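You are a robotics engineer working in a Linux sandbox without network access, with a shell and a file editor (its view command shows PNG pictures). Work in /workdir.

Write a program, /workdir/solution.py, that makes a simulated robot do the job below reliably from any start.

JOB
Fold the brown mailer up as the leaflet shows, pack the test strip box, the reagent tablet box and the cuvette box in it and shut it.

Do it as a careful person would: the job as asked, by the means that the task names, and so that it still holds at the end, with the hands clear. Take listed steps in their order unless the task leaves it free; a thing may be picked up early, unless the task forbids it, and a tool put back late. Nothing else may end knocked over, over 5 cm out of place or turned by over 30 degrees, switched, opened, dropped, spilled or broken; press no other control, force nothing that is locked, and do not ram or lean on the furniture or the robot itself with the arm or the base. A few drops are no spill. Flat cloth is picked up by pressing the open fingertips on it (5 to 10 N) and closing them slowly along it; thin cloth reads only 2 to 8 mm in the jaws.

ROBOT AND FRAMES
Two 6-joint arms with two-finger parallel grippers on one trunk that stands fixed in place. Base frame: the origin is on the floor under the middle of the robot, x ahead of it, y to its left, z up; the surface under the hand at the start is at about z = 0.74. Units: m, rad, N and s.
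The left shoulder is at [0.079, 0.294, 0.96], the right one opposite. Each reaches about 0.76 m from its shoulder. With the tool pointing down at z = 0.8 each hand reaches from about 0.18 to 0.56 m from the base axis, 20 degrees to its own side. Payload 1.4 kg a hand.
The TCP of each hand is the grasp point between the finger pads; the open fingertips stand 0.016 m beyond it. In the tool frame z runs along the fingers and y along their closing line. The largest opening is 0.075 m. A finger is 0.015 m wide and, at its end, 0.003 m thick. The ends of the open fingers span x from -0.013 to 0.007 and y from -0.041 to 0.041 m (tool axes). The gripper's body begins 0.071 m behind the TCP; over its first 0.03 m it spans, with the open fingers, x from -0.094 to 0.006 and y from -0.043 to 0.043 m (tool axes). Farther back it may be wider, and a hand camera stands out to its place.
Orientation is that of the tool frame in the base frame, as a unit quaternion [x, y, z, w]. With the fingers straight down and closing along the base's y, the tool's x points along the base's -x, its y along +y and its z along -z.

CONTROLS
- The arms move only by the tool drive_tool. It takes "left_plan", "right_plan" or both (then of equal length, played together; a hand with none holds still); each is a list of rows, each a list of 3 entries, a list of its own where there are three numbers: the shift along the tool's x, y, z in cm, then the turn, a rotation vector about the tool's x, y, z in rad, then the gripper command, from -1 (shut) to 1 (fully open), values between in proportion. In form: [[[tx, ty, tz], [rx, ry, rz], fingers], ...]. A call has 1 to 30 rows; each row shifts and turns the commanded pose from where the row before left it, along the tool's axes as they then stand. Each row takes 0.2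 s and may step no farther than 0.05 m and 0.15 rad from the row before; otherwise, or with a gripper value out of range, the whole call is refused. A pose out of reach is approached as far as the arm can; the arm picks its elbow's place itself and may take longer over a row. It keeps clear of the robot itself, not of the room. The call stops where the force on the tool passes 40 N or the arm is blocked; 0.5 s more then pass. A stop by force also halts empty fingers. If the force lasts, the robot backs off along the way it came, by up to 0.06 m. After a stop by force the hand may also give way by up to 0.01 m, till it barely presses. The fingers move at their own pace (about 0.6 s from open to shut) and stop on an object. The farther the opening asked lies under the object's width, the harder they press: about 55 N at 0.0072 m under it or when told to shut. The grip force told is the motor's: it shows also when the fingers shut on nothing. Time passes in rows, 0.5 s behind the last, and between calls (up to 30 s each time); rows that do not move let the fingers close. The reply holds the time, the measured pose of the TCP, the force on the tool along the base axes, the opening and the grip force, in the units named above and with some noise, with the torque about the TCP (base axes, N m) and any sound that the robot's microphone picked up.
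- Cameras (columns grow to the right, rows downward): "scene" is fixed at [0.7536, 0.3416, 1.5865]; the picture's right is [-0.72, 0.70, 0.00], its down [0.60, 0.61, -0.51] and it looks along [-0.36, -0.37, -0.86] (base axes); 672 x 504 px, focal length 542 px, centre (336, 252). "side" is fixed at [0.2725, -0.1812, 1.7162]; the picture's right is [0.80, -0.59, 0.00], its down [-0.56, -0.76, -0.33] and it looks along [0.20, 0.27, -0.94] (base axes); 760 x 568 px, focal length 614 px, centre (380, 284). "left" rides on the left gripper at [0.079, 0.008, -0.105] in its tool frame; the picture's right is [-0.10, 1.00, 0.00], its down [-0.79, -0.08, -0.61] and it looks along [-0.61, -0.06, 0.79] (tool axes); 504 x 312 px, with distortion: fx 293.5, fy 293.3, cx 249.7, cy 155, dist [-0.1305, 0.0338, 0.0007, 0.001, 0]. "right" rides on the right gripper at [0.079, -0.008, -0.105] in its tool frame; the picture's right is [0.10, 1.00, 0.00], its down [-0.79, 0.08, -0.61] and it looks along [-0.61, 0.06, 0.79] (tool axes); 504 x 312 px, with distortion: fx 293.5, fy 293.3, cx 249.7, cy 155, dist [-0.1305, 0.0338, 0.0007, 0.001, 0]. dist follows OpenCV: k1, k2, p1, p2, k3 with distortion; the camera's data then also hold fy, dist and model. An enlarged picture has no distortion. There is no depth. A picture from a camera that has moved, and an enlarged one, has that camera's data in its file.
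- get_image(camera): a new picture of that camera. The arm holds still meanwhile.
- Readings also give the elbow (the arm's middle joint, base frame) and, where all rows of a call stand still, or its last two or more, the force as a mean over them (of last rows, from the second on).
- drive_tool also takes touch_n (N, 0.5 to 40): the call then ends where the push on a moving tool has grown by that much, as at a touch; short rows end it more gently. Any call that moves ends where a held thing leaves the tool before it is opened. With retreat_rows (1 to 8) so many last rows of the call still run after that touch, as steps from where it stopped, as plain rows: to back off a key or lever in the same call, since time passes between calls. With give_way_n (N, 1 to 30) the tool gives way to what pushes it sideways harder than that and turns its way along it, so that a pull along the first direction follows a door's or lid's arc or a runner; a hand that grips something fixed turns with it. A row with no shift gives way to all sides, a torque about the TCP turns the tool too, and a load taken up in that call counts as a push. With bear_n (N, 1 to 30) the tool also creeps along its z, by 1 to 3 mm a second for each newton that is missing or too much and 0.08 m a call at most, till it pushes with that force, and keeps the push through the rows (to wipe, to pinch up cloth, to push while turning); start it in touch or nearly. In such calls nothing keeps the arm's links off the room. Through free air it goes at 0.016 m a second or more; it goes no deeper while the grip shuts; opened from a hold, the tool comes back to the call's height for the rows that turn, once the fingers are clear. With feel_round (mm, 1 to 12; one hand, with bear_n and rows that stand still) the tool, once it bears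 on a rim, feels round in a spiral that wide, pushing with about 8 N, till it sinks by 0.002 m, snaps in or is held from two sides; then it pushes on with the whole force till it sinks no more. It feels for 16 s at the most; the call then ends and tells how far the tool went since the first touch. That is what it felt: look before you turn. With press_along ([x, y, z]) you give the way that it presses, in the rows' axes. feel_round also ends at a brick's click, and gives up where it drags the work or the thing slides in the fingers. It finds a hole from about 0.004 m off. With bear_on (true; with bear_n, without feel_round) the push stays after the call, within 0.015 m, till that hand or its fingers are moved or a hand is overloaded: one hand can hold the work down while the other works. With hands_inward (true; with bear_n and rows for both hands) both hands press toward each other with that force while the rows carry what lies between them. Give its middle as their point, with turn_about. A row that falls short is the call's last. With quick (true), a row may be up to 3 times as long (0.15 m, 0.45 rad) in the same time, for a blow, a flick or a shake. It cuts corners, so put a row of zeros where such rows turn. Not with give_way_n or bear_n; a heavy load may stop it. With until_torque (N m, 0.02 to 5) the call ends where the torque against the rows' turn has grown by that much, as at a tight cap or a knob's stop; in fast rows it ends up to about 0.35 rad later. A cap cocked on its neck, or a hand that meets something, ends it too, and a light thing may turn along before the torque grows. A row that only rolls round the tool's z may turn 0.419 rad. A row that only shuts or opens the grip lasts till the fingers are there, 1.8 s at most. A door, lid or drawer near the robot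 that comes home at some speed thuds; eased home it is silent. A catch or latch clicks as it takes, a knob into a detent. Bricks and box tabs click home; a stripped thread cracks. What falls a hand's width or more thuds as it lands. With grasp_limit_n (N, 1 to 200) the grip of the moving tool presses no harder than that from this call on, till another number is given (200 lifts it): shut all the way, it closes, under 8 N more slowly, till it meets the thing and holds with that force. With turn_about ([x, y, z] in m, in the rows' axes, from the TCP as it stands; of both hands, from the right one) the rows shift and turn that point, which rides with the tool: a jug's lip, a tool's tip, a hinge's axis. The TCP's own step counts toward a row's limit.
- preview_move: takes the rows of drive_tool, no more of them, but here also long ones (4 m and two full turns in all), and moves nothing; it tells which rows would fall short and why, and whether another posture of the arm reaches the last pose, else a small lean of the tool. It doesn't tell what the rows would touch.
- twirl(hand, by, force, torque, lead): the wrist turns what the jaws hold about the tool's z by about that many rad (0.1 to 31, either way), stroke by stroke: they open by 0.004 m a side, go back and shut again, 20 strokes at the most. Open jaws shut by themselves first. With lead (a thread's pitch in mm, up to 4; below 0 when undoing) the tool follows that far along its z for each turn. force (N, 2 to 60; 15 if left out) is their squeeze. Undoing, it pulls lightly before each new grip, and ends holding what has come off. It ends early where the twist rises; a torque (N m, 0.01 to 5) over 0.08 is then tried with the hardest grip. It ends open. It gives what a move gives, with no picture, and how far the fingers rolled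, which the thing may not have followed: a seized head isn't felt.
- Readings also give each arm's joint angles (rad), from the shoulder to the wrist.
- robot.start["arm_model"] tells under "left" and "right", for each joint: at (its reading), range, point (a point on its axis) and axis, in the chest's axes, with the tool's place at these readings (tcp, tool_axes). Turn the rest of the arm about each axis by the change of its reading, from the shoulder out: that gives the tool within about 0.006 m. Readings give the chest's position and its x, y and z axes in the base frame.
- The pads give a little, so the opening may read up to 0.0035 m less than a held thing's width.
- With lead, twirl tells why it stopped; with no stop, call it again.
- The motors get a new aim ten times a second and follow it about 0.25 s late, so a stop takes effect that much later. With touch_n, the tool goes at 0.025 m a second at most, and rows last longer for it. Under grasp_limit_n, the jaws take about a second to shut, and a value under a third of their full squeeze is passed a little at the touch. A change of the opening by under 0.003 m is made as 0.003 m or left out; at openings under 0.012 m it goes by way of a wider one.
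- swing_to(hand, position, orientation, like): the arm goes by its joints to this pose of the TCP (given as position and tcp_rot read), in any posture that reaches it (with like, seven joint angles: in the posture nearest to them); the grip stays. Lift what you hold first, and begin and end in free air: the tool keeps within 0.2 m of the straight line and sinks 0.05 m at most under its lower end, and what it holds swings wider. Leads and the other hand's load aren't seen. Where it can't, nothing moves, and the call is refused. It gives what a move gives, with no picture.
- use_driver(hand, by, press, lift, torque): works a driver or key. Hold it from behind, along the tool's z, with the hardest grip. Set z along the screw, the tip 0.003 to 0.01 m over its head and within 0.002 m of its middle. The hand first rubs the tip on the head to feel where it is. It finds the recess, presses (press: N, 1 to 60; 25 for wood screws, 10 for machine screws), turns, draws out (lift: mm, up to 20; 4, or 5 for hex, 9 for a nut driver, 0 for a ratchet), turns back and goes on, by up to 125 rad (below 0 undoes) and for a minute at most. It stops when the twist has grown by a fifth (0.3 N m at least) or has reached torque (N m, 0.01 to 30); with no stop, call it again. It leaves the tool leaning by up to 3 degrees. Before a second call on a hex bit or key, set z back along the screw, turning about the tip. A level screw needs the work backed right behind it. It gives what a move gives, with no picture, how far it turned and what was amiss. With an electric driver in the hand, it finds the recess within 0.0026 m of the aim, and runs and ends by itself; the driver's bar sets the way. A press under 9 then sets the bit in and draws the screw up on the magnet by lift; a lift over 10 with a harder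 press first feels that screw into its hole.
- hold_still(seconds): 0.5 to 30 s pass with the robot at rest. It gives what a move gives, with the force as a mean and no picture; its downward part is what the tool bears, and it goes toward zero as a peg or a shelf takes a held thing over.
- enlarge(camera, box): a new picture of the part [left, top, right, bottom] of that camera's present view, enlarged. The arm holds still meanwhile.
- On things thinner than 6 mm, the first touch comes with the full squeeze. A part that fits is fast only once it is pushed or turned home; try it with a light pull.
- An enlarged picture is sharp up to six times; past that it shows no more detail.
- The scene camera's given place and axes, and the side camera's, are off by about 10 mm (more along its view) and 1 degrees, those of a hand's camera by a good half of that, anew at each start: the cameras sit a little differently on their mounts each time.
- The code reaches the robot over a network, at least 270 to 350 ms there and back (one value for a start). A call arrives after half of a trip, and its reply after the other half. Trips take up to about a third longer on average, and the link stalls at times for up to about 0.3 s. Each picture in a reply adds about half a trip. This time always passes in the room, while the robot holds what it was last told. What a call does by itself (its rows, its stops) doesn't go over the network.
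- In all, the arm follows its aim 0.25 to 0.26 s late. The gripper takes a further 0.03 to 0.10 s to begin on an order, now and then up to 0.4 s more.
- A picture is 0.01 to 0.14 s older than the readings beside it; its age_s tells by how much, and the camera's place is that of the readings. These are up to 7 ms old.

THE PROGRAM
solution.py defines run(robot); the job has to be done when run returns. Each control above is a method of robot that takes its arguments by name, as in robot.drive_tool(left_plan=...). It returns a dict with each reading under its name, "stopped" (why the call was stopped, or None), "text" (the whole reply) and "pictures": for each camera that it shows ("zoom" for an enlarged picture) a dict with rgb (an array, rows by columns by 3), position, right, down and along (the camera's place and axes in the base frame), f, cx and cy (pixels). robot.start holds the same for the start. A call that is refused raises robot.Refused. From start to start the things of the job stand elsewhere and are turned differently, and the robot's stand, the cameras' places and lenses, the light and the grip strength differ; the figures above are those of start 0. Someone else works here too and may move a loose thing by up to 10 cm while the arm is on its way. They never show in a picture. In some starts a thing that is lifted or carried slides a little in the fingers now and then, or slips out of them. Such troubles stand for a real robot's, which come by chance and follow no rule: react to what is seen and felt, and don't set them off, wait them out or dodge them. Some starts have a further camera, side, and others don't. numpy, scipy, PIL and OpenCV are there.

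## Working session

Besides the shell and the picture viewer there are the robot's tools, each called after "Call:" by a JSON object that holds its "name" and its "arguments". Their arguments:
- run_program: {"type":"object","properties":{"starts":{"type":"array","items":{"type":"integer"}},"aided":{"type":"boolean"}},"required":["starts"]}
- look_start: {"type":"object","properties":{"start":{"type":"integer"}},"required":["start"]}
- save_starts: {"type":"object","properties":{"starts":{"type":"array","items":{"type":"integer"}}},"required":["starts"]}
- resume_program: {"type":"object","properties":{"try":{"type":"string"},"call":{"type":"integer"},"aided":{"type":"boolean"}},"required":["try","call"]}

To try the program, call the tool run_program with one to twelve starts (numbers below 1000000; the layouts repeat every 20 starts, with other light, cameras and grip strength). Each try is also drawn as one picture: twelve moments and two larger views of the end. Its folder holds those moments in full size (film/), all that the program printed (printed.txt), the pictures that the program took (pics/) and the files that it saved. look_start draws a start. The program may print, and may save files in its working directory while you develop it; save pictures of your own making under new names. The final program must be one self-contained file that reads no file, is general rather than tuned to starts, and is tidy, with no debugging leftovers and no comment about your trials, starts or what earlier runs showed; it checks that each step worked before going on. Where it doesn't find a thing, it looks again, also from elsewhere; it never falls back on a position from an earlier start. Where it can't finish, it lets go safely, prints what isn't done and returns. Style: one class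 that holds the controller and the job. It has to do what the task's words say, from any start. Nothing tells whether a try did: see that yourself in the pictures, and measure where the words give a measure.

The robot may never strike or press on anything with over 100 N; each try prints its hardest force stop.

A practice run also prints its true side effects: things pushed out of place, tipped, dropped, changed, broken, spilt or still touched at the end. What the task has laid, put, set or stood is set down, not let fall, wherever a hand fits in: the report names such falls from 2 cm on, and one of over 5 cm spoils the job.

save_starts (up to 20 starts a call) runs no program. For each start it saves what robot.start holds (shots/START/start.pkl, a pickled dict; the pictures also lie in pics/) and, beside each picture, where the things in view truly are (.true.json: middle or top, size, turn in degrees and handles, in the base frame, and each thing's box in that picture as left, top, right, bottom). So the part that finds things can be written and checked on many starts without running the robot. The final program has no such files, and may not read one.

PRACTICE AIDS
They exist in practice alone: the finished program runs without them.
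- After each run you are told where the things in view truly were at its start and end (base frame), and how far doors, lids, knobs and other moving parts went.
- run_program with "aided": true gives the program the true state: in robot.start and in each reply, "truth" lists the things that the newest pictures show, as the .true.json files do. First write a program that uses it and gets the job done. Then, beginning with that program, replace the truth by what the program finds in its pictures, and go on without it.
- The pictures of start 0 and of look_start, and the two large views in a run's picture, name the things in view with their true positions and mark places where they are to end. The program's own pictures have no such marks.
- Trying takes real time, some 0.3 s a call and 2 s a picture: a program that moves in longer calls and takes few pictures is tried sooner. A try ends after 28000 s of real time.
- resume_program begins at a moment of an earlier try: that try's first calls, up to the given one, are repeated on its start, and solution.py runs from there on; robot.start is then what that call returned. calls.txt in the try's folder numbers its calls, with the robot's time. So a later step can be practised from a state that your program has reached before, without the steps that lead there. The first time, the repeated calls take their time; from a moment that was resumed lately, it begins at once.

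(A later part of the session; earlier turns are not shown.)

```bash
cd /workdir; sed -n '/^== 11/,$p' runs/085_start134/log.txt | cut -c1-200
```

```text
== 11 roll the left wall: call 306 t 583 real 1220
  #307 front_wall_held:1230 |r [-58 -55  33] e[-1.1 -1.2 -0. ] F[-3 -2  2] g36.0 > 
  #308 front_wall_held:1231 |r [-57 -55  33] e[-0.4 -1.1 -0. ] F[-2 -1  1] g2.4 > 
  #309 front_wall_held:1234 |r [-56 -57  32] e[-0.5 -3.2 -1.8] F[ 0  1 10] g2.4 > front=87
  #310 survey:885 |l [-30 160 169] e[-0.   0.  -0.6] F[2 0 0] g74.9 > 
  #312 survey:885 |l [  9 170 170] e[-0.6 -0.4  0.1] F[ 1 -1  1] g74.9 > 
  #314 survey:885 |l [-40 191 111] e[0.1 1.4 0.7] F[-1  0  1] g74.9 > 
S #315 [371.8   5.9   0.1] err [ 0.8 -0.   0.3] front=87 rfe=88 lfe=90 back=80 rbe=90(93) lbe=87(90) lw=9(13) lid=6
  #316 nudge_back_wall:1289 |l [92 79 40] e[-0.5 -1.1  1.9] F[ 4  0 -2] g0.0 > 
  #317 nudge_back_wall:1290 |l [55 80 40] e[-4.7 -0.3  0.4] F[ 4  2 -1] g0.0 > front=88 back=92 U=-2
  #318 nudge_back_wall:1291 |l [ 80 168  60] e[ 0.4 -2.5  0.2] F[-4 -2  2] g0.0 > back=88
  #319 roll_over:1305 |l [ -8 250  12] e[-1.9  0.4  1.3] F[-3 -2  3] g0.0 |r [-51 -58  48] e[ 1.6 -0.1 -1. ] F[ 0  1 -3] g2.4 > front=87 ro=3 back=86 floor=7 U=0
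  #320 roll_over:1309 |l [ -8 205   9] e[-1.8 -0.1  0.1] F[ 1  3 -2] g0.0 > 
  #321 roll_over:1310 |r [-53 -57  31] e[-0.  -3.3 -2. ] F[ 0  0 16] g2.4 > front=91 ro=1 lt=5 li=4 lo=8 floor=0
  #322 roll_over:1311 |l [ -7 120  81] e[-1.4 -0.9  3.2] F[1 1 0] g61.0 > lt=7 li=6 lo=84 V=-2
  #323 roll_over:1313 |l [-10  89  70] e[-4.  -2.4  2.9] F[ 4  1 -1] g54.0 > lt=29 li=14 lo=90 lbe=92
  #324 roll_over:1313 |l [-10  89  54] e[-3.8  0.1 -0.6] F[-2  1  5] g42.2 > lt=70 li=34 lo=87
  #325 roll_over:1313 |l [-10  87  26] e[-4.1  7.9 -1.6] F[-1  2  4] g46.3 > lt=57 li=90 lo=88 back=76 lbe=89
  #326 roll_over:1313 |l [-9 86 19] e[-3.4  6.8 -0.7] F[1 0 4] g46.3 > lt=55 li=95
  #327 snap_in:1318 |l [-9 84 22] e[-2.6 -2.  -0.3] F[ 2 -3 -4] g30.5 > lt=53 li=102
  #328 snap_in:1320 |l [-8 88 23] e[-2.1 -4.5 -0.5] F[ 2 -4  0] g20.9 > lt=50 li=113
  #329 snap_in:1320 |l [-9 91 22] e[-3.2 -2.  -0.8] F[-2  1  1] g14.2 > lt=53 li=119 lo=90
  #330 snap_in:1320 |l [-9 93 22] e[-2.7  0.2 -0.8] F[ 1 -5 -1] g11.0 > li=123
  #331 snap_in:1327 |l [-10  94  23] e[-3.9 -0.4 -0.3] F[0 0 1] g8.6 > lt=56
  #332 snap_in:1327 |l [-11  94  21] e[-5.2  0.2 -1.3] F[-1  0  8] g8.4 > li=122
  #333 snap_in:1327 |l [-11  95  19] e[-5.4  0.5 -0.9] F[ 0 -1 17] g8.4 > lt=58
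  #334 snap_in:1327 |l [-12  97  17] e[-6.5  2.6 -0.1] F[-5 -1 24] g8.4 > li=120
  #335 snap_in:1327 |l [-14  98  13] e[-8.4  3.9 -0.6] F[-5  1 30] g8.4 > lt=60
  #336 snap_in:1327 |l [-15  99  11] e[-8.9  4.5  0.4] F[-6  2 35] g8.6 > li=119
  #337 snap_in:1328 |l [-8 96 18] e[-2.5  1.7  4.5] F[-12   4  25] g8.4 > lt=61
  #338 snap_in:1329 |l [-5 91 16] e[ 0.6 -2.7  2.2] F[ 0 -1  1] g19.7 > lt=56 li=113 back=81
  #339 snap_in:1330 |l [-52  94  98] e[ 0.5 -1.  -0.4] F[ 3 -1 -2] g22.6 > lt=36 li=72 lo=52 lbe=87 V=-0
  #340 front_wall_held:1238 |r [ -58 -101   96] e[ 1.1  0.1 -1.8] F[ 0  0 -3] g30.5 > front=86
  #341 survey:885 |l [-30 161 171] e[-0.1  0.7  0.7] F[-2  0 -1] g74.9 |r [ -30 -160  169] e[ 0.1  0.3 -1.2] F[-2  0  0] g74.9 > 
  #344 survey:885 |l [  9 169 170] e[-1.  -0.9  0.4] F[-2  0 -1] g74.9 |r [   9 -169  169] e[-0.8  0.6 -0.5] F[2 1 1] g74.9 > 
  #347 survey:885 |l [-40 191 111] e[-0.1  1.4  0.8] F[0 0 2] g74.9 |r [ -41 -192  110] e[-1.1 -1.7  0.4] F[3 1 0] g74.9 > 
S #351 [372.6   7.    0.3] err [ 0.6  1.1 -0.5] front=86 rfe=88 lfe=90 lt=36(53) li=72(91) lo=52 back=81 rbe=90(93) lbe=87(90) lw=10(13) lid=6(3)
  #352 front_wall_held:1230 |r [-56 -54  34] e[-0.2  0.2  0.7] F[-2 -1  1] g36.0 > 
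  #353 front_wall_held:1231 |r [-56 -53  33] e[-0.1  0.9  0. ] F[-1 -1  1] g2.4 > 
  #354 front_wall_held:1234 |r [-56 -56  32] e[-0.4 -2.3 -1.6] F[-1  1  9] g2.4 > front=88
  #355 survey:885 |l [-31 159 170] e[-1.4 -0.9 -0.1] F[-4  1 -1] g74.9 > 
  #357 survey:885 |l [ 10 170 169] e[-0.1  0.  -0.8] F[3 0 1] g74.9 > 
  #359 survey:885 |l [-40 190 110] e[-0.2 -0.   0.4] F[ 1 -1  0] g74.9 > 
S #360 [373.8   6.3   0.5] err [ 1.7  0.4 -0.4] front=88 rfe=88 lfe=90 lt=36(53) li=72(91) lo=52 back=80 rbe=90(93) lbe=87(90) lw=10(13) lid=6
  #361 nudge_back_wall:1289 |l [92 81 38] e[-0.2  1.1  0.1] F[0 0 1] g0.0 > U=-2
  #362 nudge_back_wall:1290 |l [54 78 39] e[-6.  -1.9 -1.1] F[ 5  2 -1] g0.0 > front=90 back=90 lw=8 floor=2 U=-4 TH=1
  #363 nudge_back_wall:1291 |l [ 80 170  62] e[-0.4 -0.1  1.6] F[-3 -2  1] g0.0 > front=88 back=88 floor=0
  #364 roll_over:1308 |l [ -6 251  13] e[0.4 0.8 1.8] F[-1 -2  2] g0.0 > 
  #365 roll_over:1309 |l [ -6 206   9] e[-0.1  0.9 -0.3] F[0 1 1] g0.0 > 
  #366 roll_over:1310 |r [-54 -56  31] e[-0.9 -1.8 -2.1] F[-2  0 13] g2.4 > front=91 back=86 U=-2
  #367 roll_over:1311 |l [ -8 118  81] e[-1.6 -3.   2.5] F[ 1  0 -1] g61.0 > lo=56
  #368 roll_over:1313 |l [-11  91  64] e[-5.4  0.5 -3. ] F[-2  2  2] g54.0 > lo=80 lbe=88
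  #369 roll_over:1313 |l [-15  91  51] e[-9.2  2.5 -3.3] F[-3  1  4] g42.2 > lt=39 li=79 lo=77 lbe=102
  #372 roll_over:1313 |l [-10  79  48] e[-4.4  0.4 19.8] F[1 0 2] g47.0 > lt=26 li=95 lo=85 back=91 lbe=114 lw=12
X let_go Interrupted('stopped in row 4 (left hand): the force on the tool passed its limit at 54 N (the readings are from after the stop); the commanded pose is now the measured one')
  #373 let_go:771 |l [316  92 136] e[-1.1  1.4 -0.1] F[ 2  0 -1] g55.9 > lt=36 li=72 back=86
  #374 let_go:771 |r [ 323 -106  113] e[ 0.5 -0.  -1.6] F[-3  0 -2] g26.4 > front=86 lo=52
  #375 survey:885 |l [-30 161 170] e[ 0.2  0.5 -0.1] F[-5  0 -1] g74.9 |r [ -29 -158  171] e[0.8 1.7 0.9] F[-2  0  0] g74.9 > lbe=87
  #378 survey:885 |l [ 10 170 171] e[0.1 0.1 0.8] F[-1  1  0] g74.9 |r [  10 -170  170] e[-0.2  0.1  0. ] F[-4 -2 -2] g74.9 > 
  #381 survey:885 |l [-40 190 111] e[-0.2  0.2  1.2] F[-2  0  0] g74.9 |r [ -40 -190  111] e[-0.1  0.2  0.7] F[1 1 1] g74.9 > 
S #385 [373.6   6.4   0.9] err [0.5 0.5 0.1] front=86 rfe=88 lfe=90 lt=36(59) li=72(50) lo=52 back=86 rbe=90(93) lbe=87(90) lw=12 lid=5(0)
  #386 front_wall_held:1230 |r [-56 -54  36] e[0.  0.  2.6] F[-2 -1  2] g36.0 > 
  #387 front_wall_held:1231 |r [-55 -54  36] e[1.  0.4 2.8] F[-1 -1  1] g2.4 > U=1
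  #388 front_wall_held:1234 |r [-54 -56  34] e[ 1.3 -2.4  0.6] F[-1  0 18] g2.4 > front=87
  #389 survey:885 |l [-29 160 170] e[ 1.1 -0.1  0.3] F[5 0 1] g74.9 > lid=-1
  #391 survey:885 |l [  9 170 169] e[-1.1 -0.1 -1.5] F[-1  0 -2] g74.9 > 
  #393 survey:885 |l [-40 190 110] e[0.2 0.2 0.4] F[ 1 -2  0] g74.9 > 
S #394 [376.1   5.9   1.3] err [1.  0.  0.5] front=88 rfe=88 lfe=90 lt=36(59) li=72(50) lo=52 back=85 rbe=90(93) lbe=87(90) lw=12
  #395 nudge_back_wall:1289 |l [90 80 39] e[-1.8 -0.5  0.7] F[ 2  1 -1] g0.0 > 
  #396 nudge_back_wall:1290 |l [57 79 40] e[-3.2 -0.5 -0.1] F[ 3  0 -1] g0.0 > back=91 lw=6 U=-2
  #397 nudge_back_wall:1291 |l [ 80 169  61] e[ 0.4 -0.6  0.7] F[-6 -2  2] g0.0 > back=87 lw=8
  #398 roll_over:1308 |l [ -7 249  12] e[-0.6 -1.1  1.1] F[-2 -1  2] g0.0 > 
  #399 roll_over:1309 |l [ -6 204   8] e[-0.5 -0.8 -0.8] F[ 2  1 -1] g0.0 > 
  #400 roll_over:1310 |r [-55 -54  34] e[-1.2  0.1  0.2] F[-2 -1 19] g2.4 > front=91
  #401 roll_over:1311 |l [ -9 119  81] e[-2.9 -2.   2.7] F[ 2  0 -1] g61.0 > lo=57
  #402 roll_over:1313 |l [-11  91  66] e[-4.7 -0.1 -1.1] F[0 2 1] g54.0 > lo=84 lbe=89
  #403 roll_over:1313 |l [-15  91  50] e[-8.7  2.5 -4.4] F[-2  2  5] g42.2 > lt=39 li=79 lo=78 lbe=100
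  #406 roll_over:1313 |l [-10  80  45] e[-3.9  0.8 16.9] F[-1  1  2] g47.3 > lt=22 li=102 lo=86 back=90 lbe=109 lw=14
X let_go Interrupted('stopped in row 4 (left hand): the force on the tool passed its limit at 49 N (the readings are from after the stop); the commanded pose is now the measured one')
  #407 let_go:771 |l [318  86 133] e[ 0.  -0.4 -0.7] F[ 0  0 -2] g56.2 > lt=35 li=72 back=86 lw=13 V=2
  #408 let_go:771 |r [ 327 -108  116] e[ 0.2 -1.4 -0.3] F[-1  0 -2] g26.4 > front=86 lo=52
  #409 survey:885 |l [-29 160 171] e[1.  0.4 0.8] F[ 3 -1  1] g74.9 |r [ -30 -160  170] e[ 0.2  0.4 -0.2] F[-2  0 -1] g74.9 > lbe=87
  #412 survey:885 |l [ 10 170 170] e[0.1 0.3 0.4] F[ 2 -1  0] g74.9 |r [  10 -170  170] e[-0.1  0.3 -0. ] F[2 1 0] g74.9 > 
  #415 survey:885 |l [-40 190 110] e[ 0.3  0.2 -0.1] F[1 0 2] g74.9 |r [ -40 -191  110] e[-0.3 -0.8 -0.4] F[2 0 1] g74.9 > 
S #419 [375.5   7.9   1.5] err [ 0.5  0.1 -0.3] front=86 rfe=88 lfe=89 lt=35(58) li=72(49) lo=52 back=86 rbe=90(93) lbe=87(90) lw=13
X FAILED roll the left wall Trouble('stopped in row 4 (left hand): the force on the tool passed its limit at 49 N (the readings are from after the stop); the commanded pose is now the measured one')
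```

```bash
cd /workdir && sed -n '/^== 16/,$p' runs/085_start122/log.txt | grep -v 'survey:' | cut -c1-190
```

```text
== 16 fold the flap: call 430 t 794 real 1855
  #431 lid_held:1250 |l [ 50  72 122] e[-2.4 -0.3  3.2] F[0 0 2] g39.7 > V=-1
  #432 lid_held:1251 |l [ 50  72 120] e[-2.   0.2  1.9] F[ 0 -1  2] g2.3 > lw=3 lid=2 U=-3
  #433 lid_held:1254 |l [ 52  72 121] e[-1.9 -0.4  2.7] F[-3  0  1] g2.3 > 
  #434 fold_flap:1364 |r [ 91  -1 212] e[ 1.9 -1.3  4.1] F[-7 -2 -2] g0.0 > 
  #435 fold_flap:1365 |r [ 47   0 206] e[-11.6  -0.4  -5.1] F[-2 -1 -1] g0.0 > flap=7
  #436 fold_flap:1365 |r [ 34   0 203] e[-2.4 -0.4 -3.3] F[6 1 4] g0.0 > flap=18 V=-0 TH=-2
  #437 fold_flap:1365 |r [ 27   0 200] e[2.  0.5 0.6] F[5 1 6] g0.0 > flap=27
  #438 fold_flap:1365 |r [ 26   0 196] e[5.4 0.8 2.9] F[3 1 6] g0.0 > flap=31
  #439 fold_flap:1365 |r [ 24   0 195] e[6.3 1.1 4.6] F[5 1 6] g0.0 > flap=34
  #440 fold_flap:1365 |r [ 25   0 190] e[9.7 1.7 5.6] F[1 0 5] g0.0 > flap=37
  #441 fold_flap:1365 |r [ 24   0 189] e[12.4  2.1  6.8] F[7 2 4] g0.0 > flap=39
  #442 fold_flap:1365 |r [ 23   0 187] e[15.4  2.5 10. ] F[5 1 7] g0.0 > flap=41
  #443 fold_flap:1365 |r [ 23   0 184] e[19.4  3.5 13.3] F[6 0 9] g0.0 > flap=44
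  #444 fold_flap:1365 |r [ 20   0 180] e[21.8  4.4 15.9] F[4 0 9] g0.0 > flap=55
  #445 fold_flap:1365 |r [ 19   0 180] e[24.2  4.9 19.2] F[7 1 6] g0.0 > flap=58 U=-5
  #446 fold_flap:1365 |r [ 17   0 176] e[21.4  5.  17.9] F[4 0 8] g0.0 > flap=67
  #447 fold_flap:1365 |r [ 16   0 173] e[21.2  5.3 17.8] F[4 2 7] g0.0 > flap=76
  #448 fold_flap:1365 |r [ 16   0 171] e[21.   5.6 19.3] F[6 2 5] g0.0 > flap=79
  #449 wait > flap=86
  #450 fold_flap:1367 |r [ 21 -62 264] e[-0.1  1.5 -1.3] F[ 1  1 -2] g0.0 > flap=50
  #451 fold_flap:1368 |r [  21 -210  200] e[ 0.9 -0.4 -0. ] F[-4  2  0] g0.0 > U=-3
  #452 lid_held:1257 |l [ 52 166 152] e[-1.8 -0.2 -0.8] F[-4 -2  1] g24.4 > lw=8 lid=3
S #463 [392.1  -6.1   2.6] err [0.2 0.6 0. ] front=90 rfe=90 lfe=90 ro=90 rt=80 lo=90 ri=99 back=90 lt=80 rbe=90 li=99 lbe=90 lw=8(13) lid=3 flap=50
== 17 fold the left wing: call 463 t 851 real 1969
  #464 front_wall_held:1230 |r [-56 -52  35] e[-2.1  2.2  1.3] F[ 0 -1  2] g36.0 > 
  #465 front_wall_held:1231 |r [-56 -52  34] e[-2.3  2.   0.6] F[1 0 0] g2.3 > V=-2
  #466 front_wall_held:1234 |r [-59 -55  32] e[-3.7 -0.9 -1.8] F[-2  1 12] g2.3 > U=-1
S #472 [389.5  -8.3   2.1] err [-1.4 -0.7 -1.5] front=90 rfe=90 lfe=90 ro=90 rt=80 lo=90 ri=99 back=90(86) lt=80 rbe=90 li=99 lbe=90 lw=8(13) lid=3(10) flap=50
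  #473 fold_wing:1381 |l [ 66 130 113] e[-0.7  1.7  1.5] F[0 0 1] g0.0 > U=1 TH=1
  #474 fold_wing:1382 |l [ 41  69 109] e[19.1  3.4  2.6] F[-2  6  2] g0.0 > lw=24 lid=17 floor=3 U=3 V=-6 TH=-2
  #475 fold_wing:1383 |l [ 45  56 110] e[16.4  0.6  4.6] F[-1  4  2] g0.0 > lw=27
  #476 wait > 
  #477 fold_wing:1385 |l [ 23 178 165] e[-0.2 -0.8  0.5] F[-3 -2  0] g0.0 > back=91 lw=19 lid=7 floor=1 U=-5 V=2 TH=3
  #478 front_wall_held:1238 |r [ -60 -100   97] e[-0.5  0.6 -1.5] F[ 0  0 -2] g30.4 > flap=47
S #489 [385.5  -6.9   4.4] err [-0.4  0.7 -0.2] front=90 rfe=90 lfe=90 ro=90 rt=80 lo=90 ri=99 back=91 lt=80 rbe=90 li=99 lbe=90 lw=19 lid=6 flap=47
  #490 front_wall_held:1230 |r [-55 -53  31] e[-1.   0.8 -2.7] F[ 0 -1  2] g36.0 > 
  #491 front_wall_held:1231 |r [-55 -54  31] e[-0.8 -0.2 -2.7] F[-2 -1  1] g2.3 > 
  #492 front_wall_held:1234 |r [-59 -56  29] e[-3.5 -2.1 -4.1] F[1 2 6] g2.3 > V=-2
S #498 [383.7  -9.8   4.1] err [-1.2 -1.1 -0.5] front=90 rfe=90 lfe=90 ro=90 rt=80 lo=90 ri=99 back=91 lt=80 rbe=90 li=99 lbe=90 lw=19 lid=6 flap=47
  #499 fold_wing:1381 |l [ 57 131 111] e[ 1.4  1.5 -0.1] F[0 0 2] g0.0 > U=1
  #500 fold_wing:1382 |l [ 21  64 109] e[ 5.6 -1.   3.1] F[-2  2  1] g0.0 > front=89 lw=132 lid=3
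  #501 fold_wing:1383 |l [ 28  58 110] e[ 7.2 -0.5  3.5] F[1 1 0] g0.0 > lw=145
  #502 fold_wing:1383 |l [ 33  52 108] e[ 7.5 -0.5  2.7] F[ 1  0 -2] g0.0 > lw=156
  #503 wait > 
  #504 fold_wing:1385 |l [ 17 179 162] e[ 0.5 -0.4 -2.1] F[-3 -1  0] g0.0 > back=89 lw=91
  #505 front_wall_held:1238 |r [-61 -99  94] e[-1.7  1.8 -3.9] F[ 1  1 -2] g30.2 > 
S #516 [384.   -8.8   4.3] err [-0.9  0.9 -0.3] front=89 rfe=90 lfe=90 ro=90 rt=80 lo=90 ri=99 back=89 lt=80 rbe=90 li=99 lbe=90 lw=91(94) lid=4 flap=47
== 18 fold the right wing: call 516 t 956 real 2287
  #517 front_wall_held:1230 |l [-53  53  34] e[ 1.3 -1.1  0.5] F[-2  0  2] g36.0 > 
  #518 front_wall_held:1231 |l [-53  53  33] e[ 1.8 -1.4 -0.2] F[ 0 -1  1] g2.3 > U=3
  #519 front_wall_held:1234 |l [-55  56  31] e[ 0.3  2.2 -2.3] F[ 0 -2 11] g2.3 > 
S #525 [385.2  -6.7   4.3] err [-0.7  2.  -0.3] front=89 rfe=90 lfe=90 ro=90 rt=80 lo=90 ri=99 back=90 lt=80 rbe=90 li=99 lbe=90 lw=91(94) lid=4 flap=47
  #526 fold_wing:1381 |r [  75 -125  112] e[ 2.  -0.9 -0.5] F[ 1 -1  1] g0.0 > V=-2
  #527 fold_wing:1382 |r [ 24 -66 110] e[ 4.8 -0.1  2.4] F[-2 -2 -1] g0.0 > rw=134
  #528 fold_wing:1383 |r [ 31 -59 109] e[ 5.  -0.9  1.8] F[-2 -2  0] g0.0 > rw=148 U=2
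  #529 fold_wing:1383 |r [ 37 -53 109] e[ 6.7 -2.   1.4] F[-3 -2 -1] g0.0 > rw=157 V=-0 TH=1
  #530 wait > 
  #531 fold_wing:1385 |r [  20 -178  165] e[ 0.3  0.8 -0.6] F[ 0  0 -2] g0.0 > rw=92
  #532 front_wall_held:1238 |l [-59 102  96] e[-0.2  1.1 -1.7] F[ 0 -1 -3] g30.4 > 
S #543 [385.6  -5.9   5.2] err [-0.3  0.8 -0.4] front=89 rfe=90 lfe=90 ro=90 rt=80 lo=90 ri=99 back=89 lt=80 rbe=90 li=99 lbe=90 lw=91(94) lid=4 rw=92 flap=47
== 19 shut the lid: call 543 t 1010 real 2451
  #544 shut:1404 |l [65 15 42] e[ 0.3 -0.4 -0.1] F[0 0 0] g0.0 |r [ 46  14 193] e[-0.5 -1.1  2. ] F[ 0 -1  1] g28.1 > 
  #545 shut:1409 |r [ 37  11 165] e[-9.2 -3.9 -3.3] F[1 1 8] g28.1 > lid=10 flap=89
  #546 shut:1409 |r [ 20  12 162] e[-14.8  -3.3  -5.5] F[-5 -3  4] g23.2 > lid=16 flap=82
  #547 shut:1409 |r [ 10  12 160] e[-11.9  -3.2  -5.5] F[4 3 6] g23.2 > back=91 lid=20 flap=76
  #548 shut:1409 |r [  2  12 158] e[-5.8 -2.7 -4.2] F[2 2 5] g23.2 > lid=24 flap=72
  #549 shut:1409 |r [-10  12 151] e[-2.  -2.7 -1.6] F[3 1 4] g23.2 > lid=32 flap=65
  #550 shut:1409 |r [-23  12 137] e[-2.6 -2.6 -1.4] F[5 4 1] g27.0 > lid=42 flap=62
  #551 shut:1410 |l [61 15 41] e[ 0.5  0.2 -0.7] F[ 4  0 -2] g0.0 > 
  #552 shut:1411 |r [-30  12 127] e[-2.7 -3.  -0.5] F[2 2 3] g30.2 > lid=49
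  #553 shut:1411 |r [-29  12 127] e[-4.  -5.1 -0.7] F[-5 -5  2] g30.2 > 
  #554 shut:1411 |r [-30  13 127] e[-6.1 -6.6 -1.3] F[-2 -4  2] g30.2 > 
  #555 shut:1411 |r [-34  12 116] e[-9.5 -9.  -4.8] F[0 1 3] g34.2 > lid=55 flap=64
  #556 shut:1411 |r [-33  13 118] e[-11.4  -9.9  -5. ] F[-4 -4  1] g34.2 > lid=54
  #557 shut:1411 |r [-32  13 119] e[-12.5 -10.9  -5.2] F[-5 -5  2] g34.2 > 
  #558 shut:1411 |r [-30  13 107] e[-13.5 -12.4  -9.3] F[-1  0  2] g37.7 > lid=59 flap=80 U=2
  #559 shut:1411 |r [-29  14 111] e[-12.8 -13.1  -9. ] F[-5 -4  2] g37.7 > lid=58
  #560 shut:1411 |r [-26  14 105] e[-13.9 -14.  -10.4] F[-4 -2  3] g37.7 > lid=60 flap=89 U=5 V=2
  #561 shut:1411 |r [-22  14 102] e[-15.5 -15.  -10.5] F[-8 -5  3] g35.1 > flap=96 U=9 TH=1
  #562 shut:1411 |r [-23  14  95] e[-15.8 -15.5 -11.4] F[-6 -4  5] g35.1 > front=90 lid=65 V=3
  #563 shut:1411 |r [-25  14  91] e[-14.  -16.2 -11.4] F[-5 -3  4] g35.1 > lid=67 flap=94
  #564 shut:1411 |r [-28  14  87] e[-10.4 -16.9 -11.6] F[-4 -2  4] g32.5 > lid=70 flap=92 U=11
  #565 shut:1411 |r [-29  14  87] e[ -8.7 -17.5 -11.4] F[-2  0  1] g32.2 > flap=90
  #566 shut:1411 |r [-30  15  87] e[ -7.8 -17.2 -11.3] F[-2 -2  2] g32.2 > flap=87
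  #567 shut:1414 |r [-40  10  75] e[-5.3 -5.  -5.6] F[-2 -1  1] g38.3 > lid=78 flap=64 U=7 V=1 TH=3
  #568 shut:1414 |r [-43  11  75] e[-4.7 -4.4 -3. ] F[-3 -1  1] g38.3 > lid=80 flap=52
  #569 shut:1414 |r [-43  10  72] e[-3.7 -4.6 -2. ] F[-4 -2  2] g38.3 > lid=85 U=5
  #570 shut:1414 |r [-43  11  71] e[-3.5 -4.1  0.6] F[-4 -2  7] g38.0 > lid=86 flap=45
  #571 shut:1414 |r [-44  11  70] e[-3.8 -4.1  2.5] F[-4 -5 13] g38.0 > flap=40
  #572 shut:1414 |r [-44  11  69] e[-3.7 -4.2  3.3] F[-3 -3 14] g38.0 > flap=38
  #573 shut:1414 |r [-44  11  69] e[-4.5 -3.7  4.3] F[ 0 -1 15] g38.0 > flap=36
  #574 wait > front=91
  #575 shut:1420 |l [ 90 220 100] e[ 0.3 -0.4  0.5] F[-3 -2  1] g0.0 |r [ -69 -106  168] e[ 0.7 -1.4 -0. ] F[5 2 0] g38.3 > lid=54 flap=40 U=-5 V=-21 TH=6
  #576 wait > 
S #587 [381.5 -28.3  11.4] err [-1.4 -0.6 -0.2] front=91 rfe=90 lfe=90 ro=90 rt=80 lo=90 ri=99 back=91 lt=80 rbe=90 li=99 lbe=90 lw=91 lid=54 rw=92 flap=40(85)
  #588 shut:1404 |l [67 16 43] e[1.6 0.7 0.9] F[ 3 -1 -2] g0.0 |r [ 46  15 191] e[-0.3  0.   0.7] F[-3 -3 -1] g28.1 > U=1
  #589 shut:1409 |r [ 40  10 162] e[-6.2 -5.2 -6.8] F[3 2 2] g28.1 > 
  #590 shut:1409 |r [ 22   8 159] e[-12.4  -7.3  -8.4] F[3 2 2] g24.1 > 
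  #591 shut:1409 |r [ 11   8 159] e[-10.8  -6.9  -7.2] F[5 3 1] g24.1 > 
  #592 shut:1409 |r [ -2  10 155] e[-10.4  -4.8  -6.5] F[3 2 0] g24.1 > 
  #593 shut:1409 |r [-16  10 148] e[-8.4 -4.6 -4.7] F[4 2 0] g24.1 > 
  #594 shut:1409 |r [-26  11 135] e[-5.5 -4.  -3.5] F[3 1 0] g27.0 > 
  #595 shut:1410 |l [60 17 43] e[0.1 1.8 0.9] F[2 1 1] g0.0 > 
  #596 shut:1411 |r [-31  11 124] e[-4.2 -4.2 -4. ] F[2 1 1] g29.9 > flap=42
  #597 shut:1411 |r [-27  16 129] e[-2.2 -2.4 -1.9] F[-1 -2  0] g29.9 > 
  #598 shut:1411 |r [-32  14 118] e[-4.8 -3.7 -3.5] F[1 2 0] g34.2 > lid=59 flap=44
  #599 shut:1411 |r [-34  13 109] e[-9.4 -5.4 -6.1] F[0 1 1] g37.1 > lid=65 flap=50
  #600 shut:1411 |r [-29  14 113] e[-8.3 -5.8 -4.1] F[-3 -2  1] g37.1 > lid=64
  #601 shut:1411 |r [-27  12 103] e[-10.6  -8.   -7.4] F[-3  0  2] g37.4 > lid=70 U=7 TH=1
  #602 shut:1411 |r [-26  14 105] e[-10.5  -8.6  -8. ] F[-5 -4  2] g37.4 > 
  #603 shut:1411 |r [-23  14  99] e[-12.7  -9.2 -10.3] F[-7 -4  2] g34.5 > lid=73 U=11
  #604 shut:1411 |r [ -6  20 111] e[ 1.9 -3.7 -0.9] F[-1 -1  0] g34.2 > lid=65 U=7
  #605 shut:1411 |r [ -9  19 109] e[ 8.8 -1.3  3.4] F[3 2 0] g34.2 > U=4 V=-2
  #606 shut:1411 |r [-18  17  98] e[ 9.8 -0.9  4.2] F[2 1 0] g34.2 > lid=73
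  #607 shut:1411 |r [-20  15  95] e[10.6 -1.4  3.2] F[2 2 1] g34.2 > lid=75
  #608 shut:1411 |r [-26  14  92] e[10.4 -1.9  4. ] F[3 2 0] g34.2 > lid=78 U=2 TH=3
  #609 shut:1411 |r [-29  15  89] e[12.6 -2.2  5.6] F[2 0 1] g31.0 > 
  #610 shut:1411 |r [-32  15  87] e[11.4 -2.3  5.2] F[2 1 0] g31.0 > lid=80 U=-1
  #611 shut:1414 |r [-33  13  80] e[ 1.6 -2.2 -1. ] F[-2 -1  1] g38.0 > lid=84 U=-5
  #612 shut:1414 |r [-40  12  74] e[-1.9 -3.5 -3.9] F[-2 -2  1] g38.0 > U=-12 TH=6
  #613 shut:1414 |r [-39  11  71] e[ 0.5 -3.7 -3.1] F[-3 -2  2] g38.0 > 
  #614 shut:1414 |r [-39  12  70] e[ 0.6 -3.3 -0.5] F[-3 -2  6] g38.0 > lid=86 flap=48
  #615 shut:1414 |r [-39  12  69] e[ 0.4 -3.   2. ] F[-2 -2 11] g38.0 > flap=44
  #616 shut:1414 |r [-39  12  69] e[ 0.3 -3.   2.9] F[-2 -4 12] g37.7 > flap=42
  #617 shut:1414 |r [-40  13  68] e[ 0.2 -2.5  3.6] F[ 0 -1 16] g37.7 > flap=41
  #618 wait > 
  #619 shut:1420 |l [ 91 219  99] e[ 0.8 -1.3 -1.3] F[ 0 -1 -2] g0.0 |r [ -70 -104  168] e[-0.4  0.7 -0.2] F[ 0  0 -2] g38.0 > lid=54 rw=91 U=-23 V=-15 TH=11
  #620 wait > 
S #631 [360.6 -47.8  22.5] err [-1.3 -0.1 -0.1] front=91(88) rfe=90 lfe=90 ro=90 rt=80 lo=90 ri=99 back=91 lt=81 rbe=90 li=99 lbe=90 lw=91 lid=54 rw=91 flap=41(85)
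  #632 shut:1404 |l [63 16 40] e[-1.9  1.  -2.2] F[ 4 -2 -4] g0.0 |r [ 47  15 193] e[0.3 0.5 2.4] F[-1 -1  1] g28.1 > U=1
  #633 shut:1409 |r [ 42  11 164] e[-4.5 -3.9 -5.1] F[1 1 2] g28.1 > 
  #634 shut:1409 |r [ 24   9 160] e[-10.8  -5.9  -8.2] F[4 2 0] g23.2 > 
  #635 shut:1409 |r [ 10  10 158] e[-12.   -5.4  -7.5] F[3 2 0] g23.2 > 
  #636 shut:1409 |r [ -1  11 156] e[-9.4 -4.  -5.6] F[2 1 1] g23.2 > 
  #637 shut:1409 |r [-15  11 150] e[-7.3 -3.7 -2.8] F[5 3 1] g23.2 > 
  #638 shut:1409 |r [-27  11 135] e[-6.7 -3.6 -3.7] F[3 2 0] g27.0 > 
  #639 shut:1410 |l [59 17 40] e[-1.2  1.9 -1.6] F[ 3  0 -2] g0.0 > 
  #640 shut:1411 |r [-30  12 126] e[-2.8 -2.6 -1.6] F[3 0 0] g30.2 > 
  #641 shut:1411 |r [-28  14 127] e[-3.1 -2.8 -1.8] F[-2 -2  1] g30.2 > 
  #642 shut:1411 |r [-32  15 120] e[-4.9 -3.  -1.4] F[3 2 0] g34.2 > lid=58 flap=45 U=-1
  #643 shut:1411 |r [-35  14 108] e[-10.1  -4.3  -4.7] F[0 0 1] g37.4 > lid=65 flap=52 U=0
  #644 shut:1411 |r [-31  13 110] e[-10.7  -5.4  -5.5] F[-3 -4  1] g37.4 > 
  #645 shut:1411 |r [-30  15 112] e[-10.9  -5.   -5.1] F[-3 -4  1] g37.1 > U=2
  #646 shut:1411 |r [-29  12 102] e[-14.4  -7.6  -9.1] F[-2 -2  2] g37.4 > lid=71 U=6 V=-1 TH=2
  #647 shut:1411 |r [-27  13 104] e[-15.3  -8.6  -9.8] F[-5 -6  2] g37.4 > 
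  #648 shut:1411 |r [-25  14 106] e[-14.9  -8.8  -9.2] F[-5 -5  2] g37.4 > lid=69
  #649 shut:1411 |r [-23  13 100] e[-17.9 -10.3 -11. ] F[-5 -4  2] g34.8 > lid=73 U=9
  #650 shut:1411 |r [ -1  21 113] e[ 2.1 -3.9 -0. ] F[-2 -2  0] g34.5 > lid=62 U=5 V=-3
  #651 shut:1411 |r [ -7  19 110] e[ 9.2 -2.   4.2] F[ 1  2 -1] g34.2 > lid=64 U=1 V=-4 TH=4
  #652 shut:1411 |r [-16  16  99] e[11.9 -1.9  5.7] F[2 0 0] g34.2 > lid=72 U=-2
  #653 shut:1411 |r [-20  16  97] e[12.8 -1.5  5.8] F[2 2 0] g34.2 > lid=74
  #654 shut:1411 |r [-22  15  96] e[12.2 -1.4  5.5] F[1 0 0] g34.2 > U=-3 V=-6
  #655 shut:1411 |r [-27  15  92] e[12.4 -1.6  6.3] F[2 0 1] g34.2 > lid=77
  #656 shut:1411 |r [-29  15  89] e[14.6 -1.6  7.5] F[2 0 5] g31.0 > lid=79
  #657 shut:1414 |r [-26  14  87] e[ 9.3 -0.9  5.9] F[-3 -4 12] g37.7 > 
  #658 shut:1414 |r [-25  15  83] e[13.  -0.2  4.9] F[ 0 -1 10] g37.7 > 
  #659 shut:1414 |r [-25  15  78] e[14.6  0.2  4.4] F[ 2 -2 17] g37.7 > V=-5
  #660 shut:1414 |r [-25  15  76] e[14.4  0.2  6. ] F[ 4 -1 20] g38.0 > 
  #661 shut:1414 |r [-27  15  74] e[12.7 -0.1  6.6] F[ 4 -2 23] g38.0 > 
  #662 shut:1414 |r [-27  15  73] e[12.5 -0.   7.5] F[ 6 -1 25] g38.0 > 
  #663 shut:1414 |r [-27  15  73] e[12.3  0.1  8.7] F[ 6  0 26] g38.0 > 
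  #664 wait > rw=92 U=-5
  #665 shut:1420 |l [ 89 220  99] e[-1.1 -0.4 -0.5] F[ 1 -1 -4] g0.0 |r [ -71 -105  167] e[-0.7  0.2 -1. ] F[-2  0 -2] g38.0 > lid=54 U=-33 V=-24 TH=15
  #666 wait > 
S #677 [337.4 -82.4  37.4] err [-1.5  0.3 -0.2] front=91(88) rfe=90 lfe=90 ro=90 rt=80 lo=90 ri=99 back=91 lt=81 rbe=90 li=99 lbe=90 lw=91 lid=54 rw=92 flap=52(85)
X FAILED shut the lid Trouble('it did not take')
```

```bash
cd /workdir && for d in runs/085_start13[23]; do sed -n '/^== 16/,/^== 18/p' $d/log.txt | grep -v 'survey:' | cut -c1-150; done; for d in runs/08[35]_*; do echo -n "$d "; sed -n '/^== 16/,/^== 17/p' $d/log.txt | grep -E 'wait|^S' | grep -o -E 'flap=[0-9]+(\([0-9]+\))?' | tr '\n' ' '; sed -n '/^== 16/,/^== 17/p' $d/log.txt | grep -c fold_flap; done
```

```text
== 16 fold the flap: call 467 t 840 real 2066
  #468 lid_held:1250 |l [ 55  70 121] e[ 2.4 -1.6  2.4] F[1 1 1] g39.7 > 
  #469 lid_held:1251 |l [ 55  70 120] e[ 2.  -2.1  1.3] F[ 3  0 -1] g2.2 > lw=4 lid=2 U=1
  #470 lid_held:1254 |l [ 56  71 120] e[ 1.9 -1.4  1. ] F[-5 -2  2] g2.2 > 
  #471 fold_flap:1364 |r [ 85   1 212] e[-1.5  0.6  2.8] F[3 1 2] g0.0 > 
  #472 fold_flap:1365 |r [ 45  -3 206] e[-10.8  -2.8  -5. ] F[7 1 0] g0.0 > flap=11 U=-1 TH=-2
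  #473 fold_flap:1365 |r [ 33  -3 202] e[-0.2 -3.8 -5.7] F[7 0 3] g0.0 > lw=5 flap=22 U=-3 V=1
  #474 fold_flap:1365 |r [ 28  -3 200] e[ 6.7 -5.  -2.2] F[ 8 -1  4] g0.0 > flap=28
  #475 fold_flap:1365 |r [ 26  -2 198] e[ 9.5 -6.2 -0.7] F[ 6 -2  7] g0.0 > flap=30
  #476 fold_flap:1365 |r [ 23   0 194] e[10.9 -5.3  0.8] F[ 4 -2  4] g0.0 > flap=39
  #477 fold_flap:1365 |r [ 20  -1 192] e[12.6 -5.6  2.9] F[ 4 -2  5] g0.0 > flap=45
  #478 fold_flap:1365 |r [ 14   0 184] e[10.7 -5.4  1.9] F[ 7 -1  4] g0.0 > flap=61
  #479 fold_flap:1365 |r [  9   1 174] e[ 8.8 -3.9  1.2] F[4 0 4] g0.0 > flap=80
  #480 fold_flap:1365 |r [  0   0 158] e[-1.2 -3.8 -3.4] F[3 2 2] g0.0 > flap=102
  #481 wait > 
  #482 fold_flap:1367 |r [ 19 -62 264] e[ 1.1  2.  -1.1] F[ 1  0 -1] g0.0 > lw=4 flap=59 U=-1
  #483 fold_flap:1368 |r [  20 -211  200] e[ 0.3 -0.8 -0.2] F[-5  1 -1] g0.0 > 
  #484 lid_held:1257 |l [ 53 166 152] e[-0.6 -0.5 -0.6] F[ 0 -1  0] g24.2 > lw=10
S #495 [383.1  11.3  -0.9] err [-0.3  0.2  0.5] front=91 ro=90 back=90 rfe=90 rt=80 rbe=90 lfe=90 lo=90 ri=99 lbe=90 lt=80 li=99 lw=10(16) lid=2 flap=
== 17 fold the left wing: call 495 t 891 real 2221
  #496 front_wall_held:1230 |r [-55 -52  32] e[-1.2  1.5 -1.4] F[0 0 2] g36.0 > 
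  #497 front_wall_held:1231 |r [-55 -53  32] e[-1.2  1.4 -1.4] F[1 0 0] g2.5 > 
  #498 front_wall_held:1234 |r [-59 -57  30] e[-4.4 -3.1 -3.2] F[3 3 7] g2.5 > front=90 floor=2 U=-4 V=-2
S #504 [378.6   7.6  -1.7] err [-0.8 -1.6 -0.3] front=90 ro=90 back=90(87) rfe=90 rt=80 rbe=90 lfe=90 lo=90 ri=99 lbe=90 lt=80 li=99 lw=10(16) lid=2(7
  #505 fold_wing:1381 |l [ 67 128 114] e[ 0.9 -0.7  3.1] F[1 1 2] g0.0 > V=2
  #506 fold_wing:1382 |l [ 26  65 112] e[ 3.5 -0.5  3.6] F[ 2  2 -2] g0.0 > front=88 lw=133 floor=0
  #507 fold_wing:1383 |l [ 33  59 112] e[4.4 0.2 3.2] F[-2  2  1] g0.0 > lw=146
  #508 fold_wing:1383 |l [ 39  55 110] e[5.4 2.  3.2] F[-1  2  1] g0.0 > lw=156 lid=0
  #509 wait > 
  #510 fold_wing:1385 |l [ 26 179 168] e[2.8 0.4 1.9] F[-4 -2  0] g0.0 > lw=92 lid=2
  #511 front_wall_held:1238 |r [ -60 -102   98] e[-0.4 -0.6  0.4] F[ 3  2 -1] g30.4 > U=-2 V=-1
S #522 [375.9   5.8  -1.9] err [-0.4 -0.4  0.5] front=89 ro=90 back=89 rfe=90 rt=80 rbe=90 lfe=90 lo=90 ri=99 lbe=90 lt=80 li=99 lw=92 flap=59
== 18 fold the right wing: call 522 t 943 real 2414
== 16 fold the flap: call 446 t 798 real 1851
  #447 lid_held:1250 |l [ 55  73 121] e[1.6 1.1 2.3] F[0 0 1] g39.6 > 
  #448 lid_held:1251 |l [ 55  73 120] e[1.7 1.1 1.1] F[0 0 0] g2.4 > lw=4 lid=2
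  #449 lid_held:1254 |l [ 55  72 119] e[1.2 0.4 0.9] F[-2  0  0] g2.4 > 
  #450 fold_flap:1364 |r [ 86   0 209] e[ 0.3 -0.2  0.3] F[0 0 1] g0.0 > U=2
  #451 fold_flap:1365 |r [ 45   0 205] e[-10.5  -0.4  -5.7] F[8 2 2] g0.0 > flap=11 U=-2 TH=-2
  #452 fold_flap:1365 |r [ 32  -1 203] e[-0.7 -1.1 -4.9] F[8 1 2] g0.0 > lw=5 flap=21 U=-5
  #453 fold_flap:1365 |r [ 27  -1 201] e[ 6.4 -1.5 -1.3] F[8 2 2] g0.0 > flap=26 TH=-4
  #454 fold_flap:1365 |r [ 25  -1 200] e[ 9.3 -1.1  0. ] F[7 1 2] g0.0 > flap=28
  #455 fold_flap:1365 |r [ 22  -1 198] e[11.  -1.1  3.5] F[7 1 6] g0.0 > flap=33
  #456 fold_flap:1365 |r [ 18  -1 194] e[ 9.8 -0.8  2.8] F[7 0 5] g0.0 > flap=42
  #457 fold_flap:1365 |r [ 16  -1 190] e[ 9.8 -0.8  3.4] F[ 4 -2  5] g0.0 > flap=50
  #458 fold_flap:1365 |r [ 12  -1 185] e[ 8.2 -0.7  2.3] F[4 1 5] g0.0 > flap=61
  #459 fold_flap:1365 |r [ 10  -1 179] e[ 7.4 -0.7  1.9] F[5 1 4] g0.0 > flap=72
  #460 fold_flap:1365 |r [  9  -1 171] e[ 6.6 -0.9  0.6] F[3 0 4] g0.0 > flap=85
  #461 fold_flap:1365 |r [  8  -1 164] e[ 4.7 -0.9  0.8] F[2 0 4] g0.0 > flap=97 TH=-2
  #462 fold_flap:1365 |r [  9  -1 162] e[ 2.3 -1.8 -1.2] F[-3 -2  3] g0.0 > flap=99
  #463 fold_flap:1365 |r [  9  -1 154] e[-1.2 -2.5 -3.8] F[-4 -2  3] g0.0 > flap=109 U=-3
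  #464 wait > lw=4
  #465 fold_flap:1367 |r [ 18 -64 265] e[ 0.3 -0.1 -0.1] F[2 2 0] g0.0 > flap=64 U=-1
  #466 fold_flap:1368 |r [  20 -211  201] e[ 0.1 -0.7  0.6] F[ 3 -1  1] g0.0 > 
  #467 lid_held:1257 |l [ 53 165 152] e[-0.6 -1.4 -1.2] F[-5 -3  1] g24.2 > lw=9
S #478 [375.9   7.2  -0.4] err [-0.3  0.2 -0.3] rfe=90 ro=90 rt=82 ri=98 front=90 rbe=90 lo=90 lt=81 lfe=90 li=98 back=90 lbe=90 lw=9(12) lid=1(4) fla
== 17 fold the left wing: call 478 t 853 real 1967
  #479 front_wall_held:1230 |r [-54 -55  33] e[-0.3 -1.  -0.1] F[-2 -2  2] g35.8 > 
  #480 front_wall_held:1231 |r [-53 -54  34] e[ 0.2 -0.5  0.6] F[-1 -1  0] g2.4 > 
  #481 front_wall_held:1234 |r [-56 -56  32] e[-0.9 -2.5 -1.4] F[-1 -1 11] g2.4 > 
S #487 [374.6   4.8  -0.6] err [-0.6 -2.2 -0.6] rfe=90 ro=90 rt=82 ri=98 front=90 rbe=90 lo=90 lt=81 lfe=90 li=98 back=90 lbe=90 lw=9(12) lid=2(5) fla
  #488 fold_wing:1381 |l [ 69 130 112] e[0.4 1.7 0.7] F[-1  0  2] g0.0 > V=2
  #489 fold_wing:1382 |l [ 36  65 115] e[13.1  0.   5.8] F[5 4 1] g0.0 > lw=22 lid=17 floor=3
  #490 fold_wing:1383 |l [ 40  59 114] e[13.   0.6  5.7] F[4 2 1] g0.0 > lw=24
  #491 wait > U=-1
  #492 fold_wing:1385 |l [ 24 178 166] e[ 0.5 -0.9 -0.5] F[ 0 -1 -1] g0.0 > back=91 lw=13 lid=6 floor=1 U=-5 V=6 TH=4
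  #493 front_wall_held:1238 |r [ -58 -103   98] e[ 0.7 -2.  -0.1] F[ 0  0 -3] g30.5 > flap=60 U=-3
S #504 [371.2   8.7   1.9] err [-0.1 -1.3 -0. ] rfe=90 ro=90 rt=82 ri=98 front=90 rbe=90 lo=90 lt=81 lfe=90 li=98 back=91 lbe=90 lw=13 lid=6 flap=60(6
  #505 front_wall_held:1230 |r [-54 -53  35] e[0.2 1.  1.8] F[-2 -1  2] g35.8 > V=1
  #506 front_wall_held:1231 |r [-54 -53  35] e[0.3 1.  1.6] F[1 0 0] g2.4 > 
  #507 front_wall_held:1234 |r [-56 -56  33] e[-0.8 -1.6 -0.8] F[-1  0 15] g2.4 > 
S #513 [370.    7.1   2.1] err [-0.2 -2.9  0.1] rfe=90 ro=90 rt=82 ri=98 front=90 rbe=90 lo=90 lt=81 lfe=90 li=98 back=91 lbe=90 lw=13 lid=6 flap=60(6
  #514 fold_wing:1381 |l [ 62 127 110] e[ 0.1 -0.6 -2.1] F[-2  1  1] g0.0 > V=3
  #515 fold_wing:1382 |l [ 21  64 110] e[ 5.6 -1.2  3.8] F[ 1  1 -2] g0.0 > front=88 lw=134 lid=3
  #516 fold_wing:1383 |l [ 27  58 110] e[ 6.2 -1.1  2.7] F[ 4  1 -1] g0.0 > lw=145
  #517 fold_wing:1383 |l [ 32  53 109] e[ 6.5 -0.4  2.3] F[-5  1  1] g0.0 > lw=155
  #518 wait > 
  #519 fold_wing:1385 |l [ 18 178 163] e[ 2.  -1.5 -1.3] F[-1  0 -2] g0.0 > back=89 lw=91
  #520 front_wall_held:1238 |r [ -58 -102   97] e[ 1.1 -1.2 -0.6] F[ 2  2 -2] g30.5 > 
S #531 [370.2   9.5   2.3] err [-0.  -0.5  0.3] rfe=90 ro=90 rt=82 ri=98 front=89 rbe=90 lo=90 lt=81 lfe=90 li=98 back=89 lbe=90 lw=91(95) lid=4 flap=
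== 18 fold the right wing: call 531 t 955 real 2289
runs/083_start100 flap=62 16
runs/083_start101 flap=60 16
runs/083_start102 flap=67 14
runs/083_start103 flap=59 12
runs/083_start104 flap=64 13
runs/083_start105 flap=64 14
runs/083_start108 flap=105 flap=61 14
runs/083_start111 flap=100 flap=57 17
runs/083_start115 flap=62 16
runs/083_start119 flap=96 flap=55 17
runs/083_start70 flap=60 14
runs/083_start76 flap=66 16
runs/085_start120 flap=59 14
runs/085_start122 flap=86 flap=50 17
runs/085_start124 flap=61 15
runs/085_start128 flap=60 14
runs/085_start132 flap=59 12
runs/085_start133 flap=63 16
runs/085_start134 0
runs/085_start135 flap=60 14
runs/085_start136 flap=59 17
runs/085_start137 flap=65 15
runs/085_start138 flap=105 flap=61 13
runs/085_start139 flap=59 14
```

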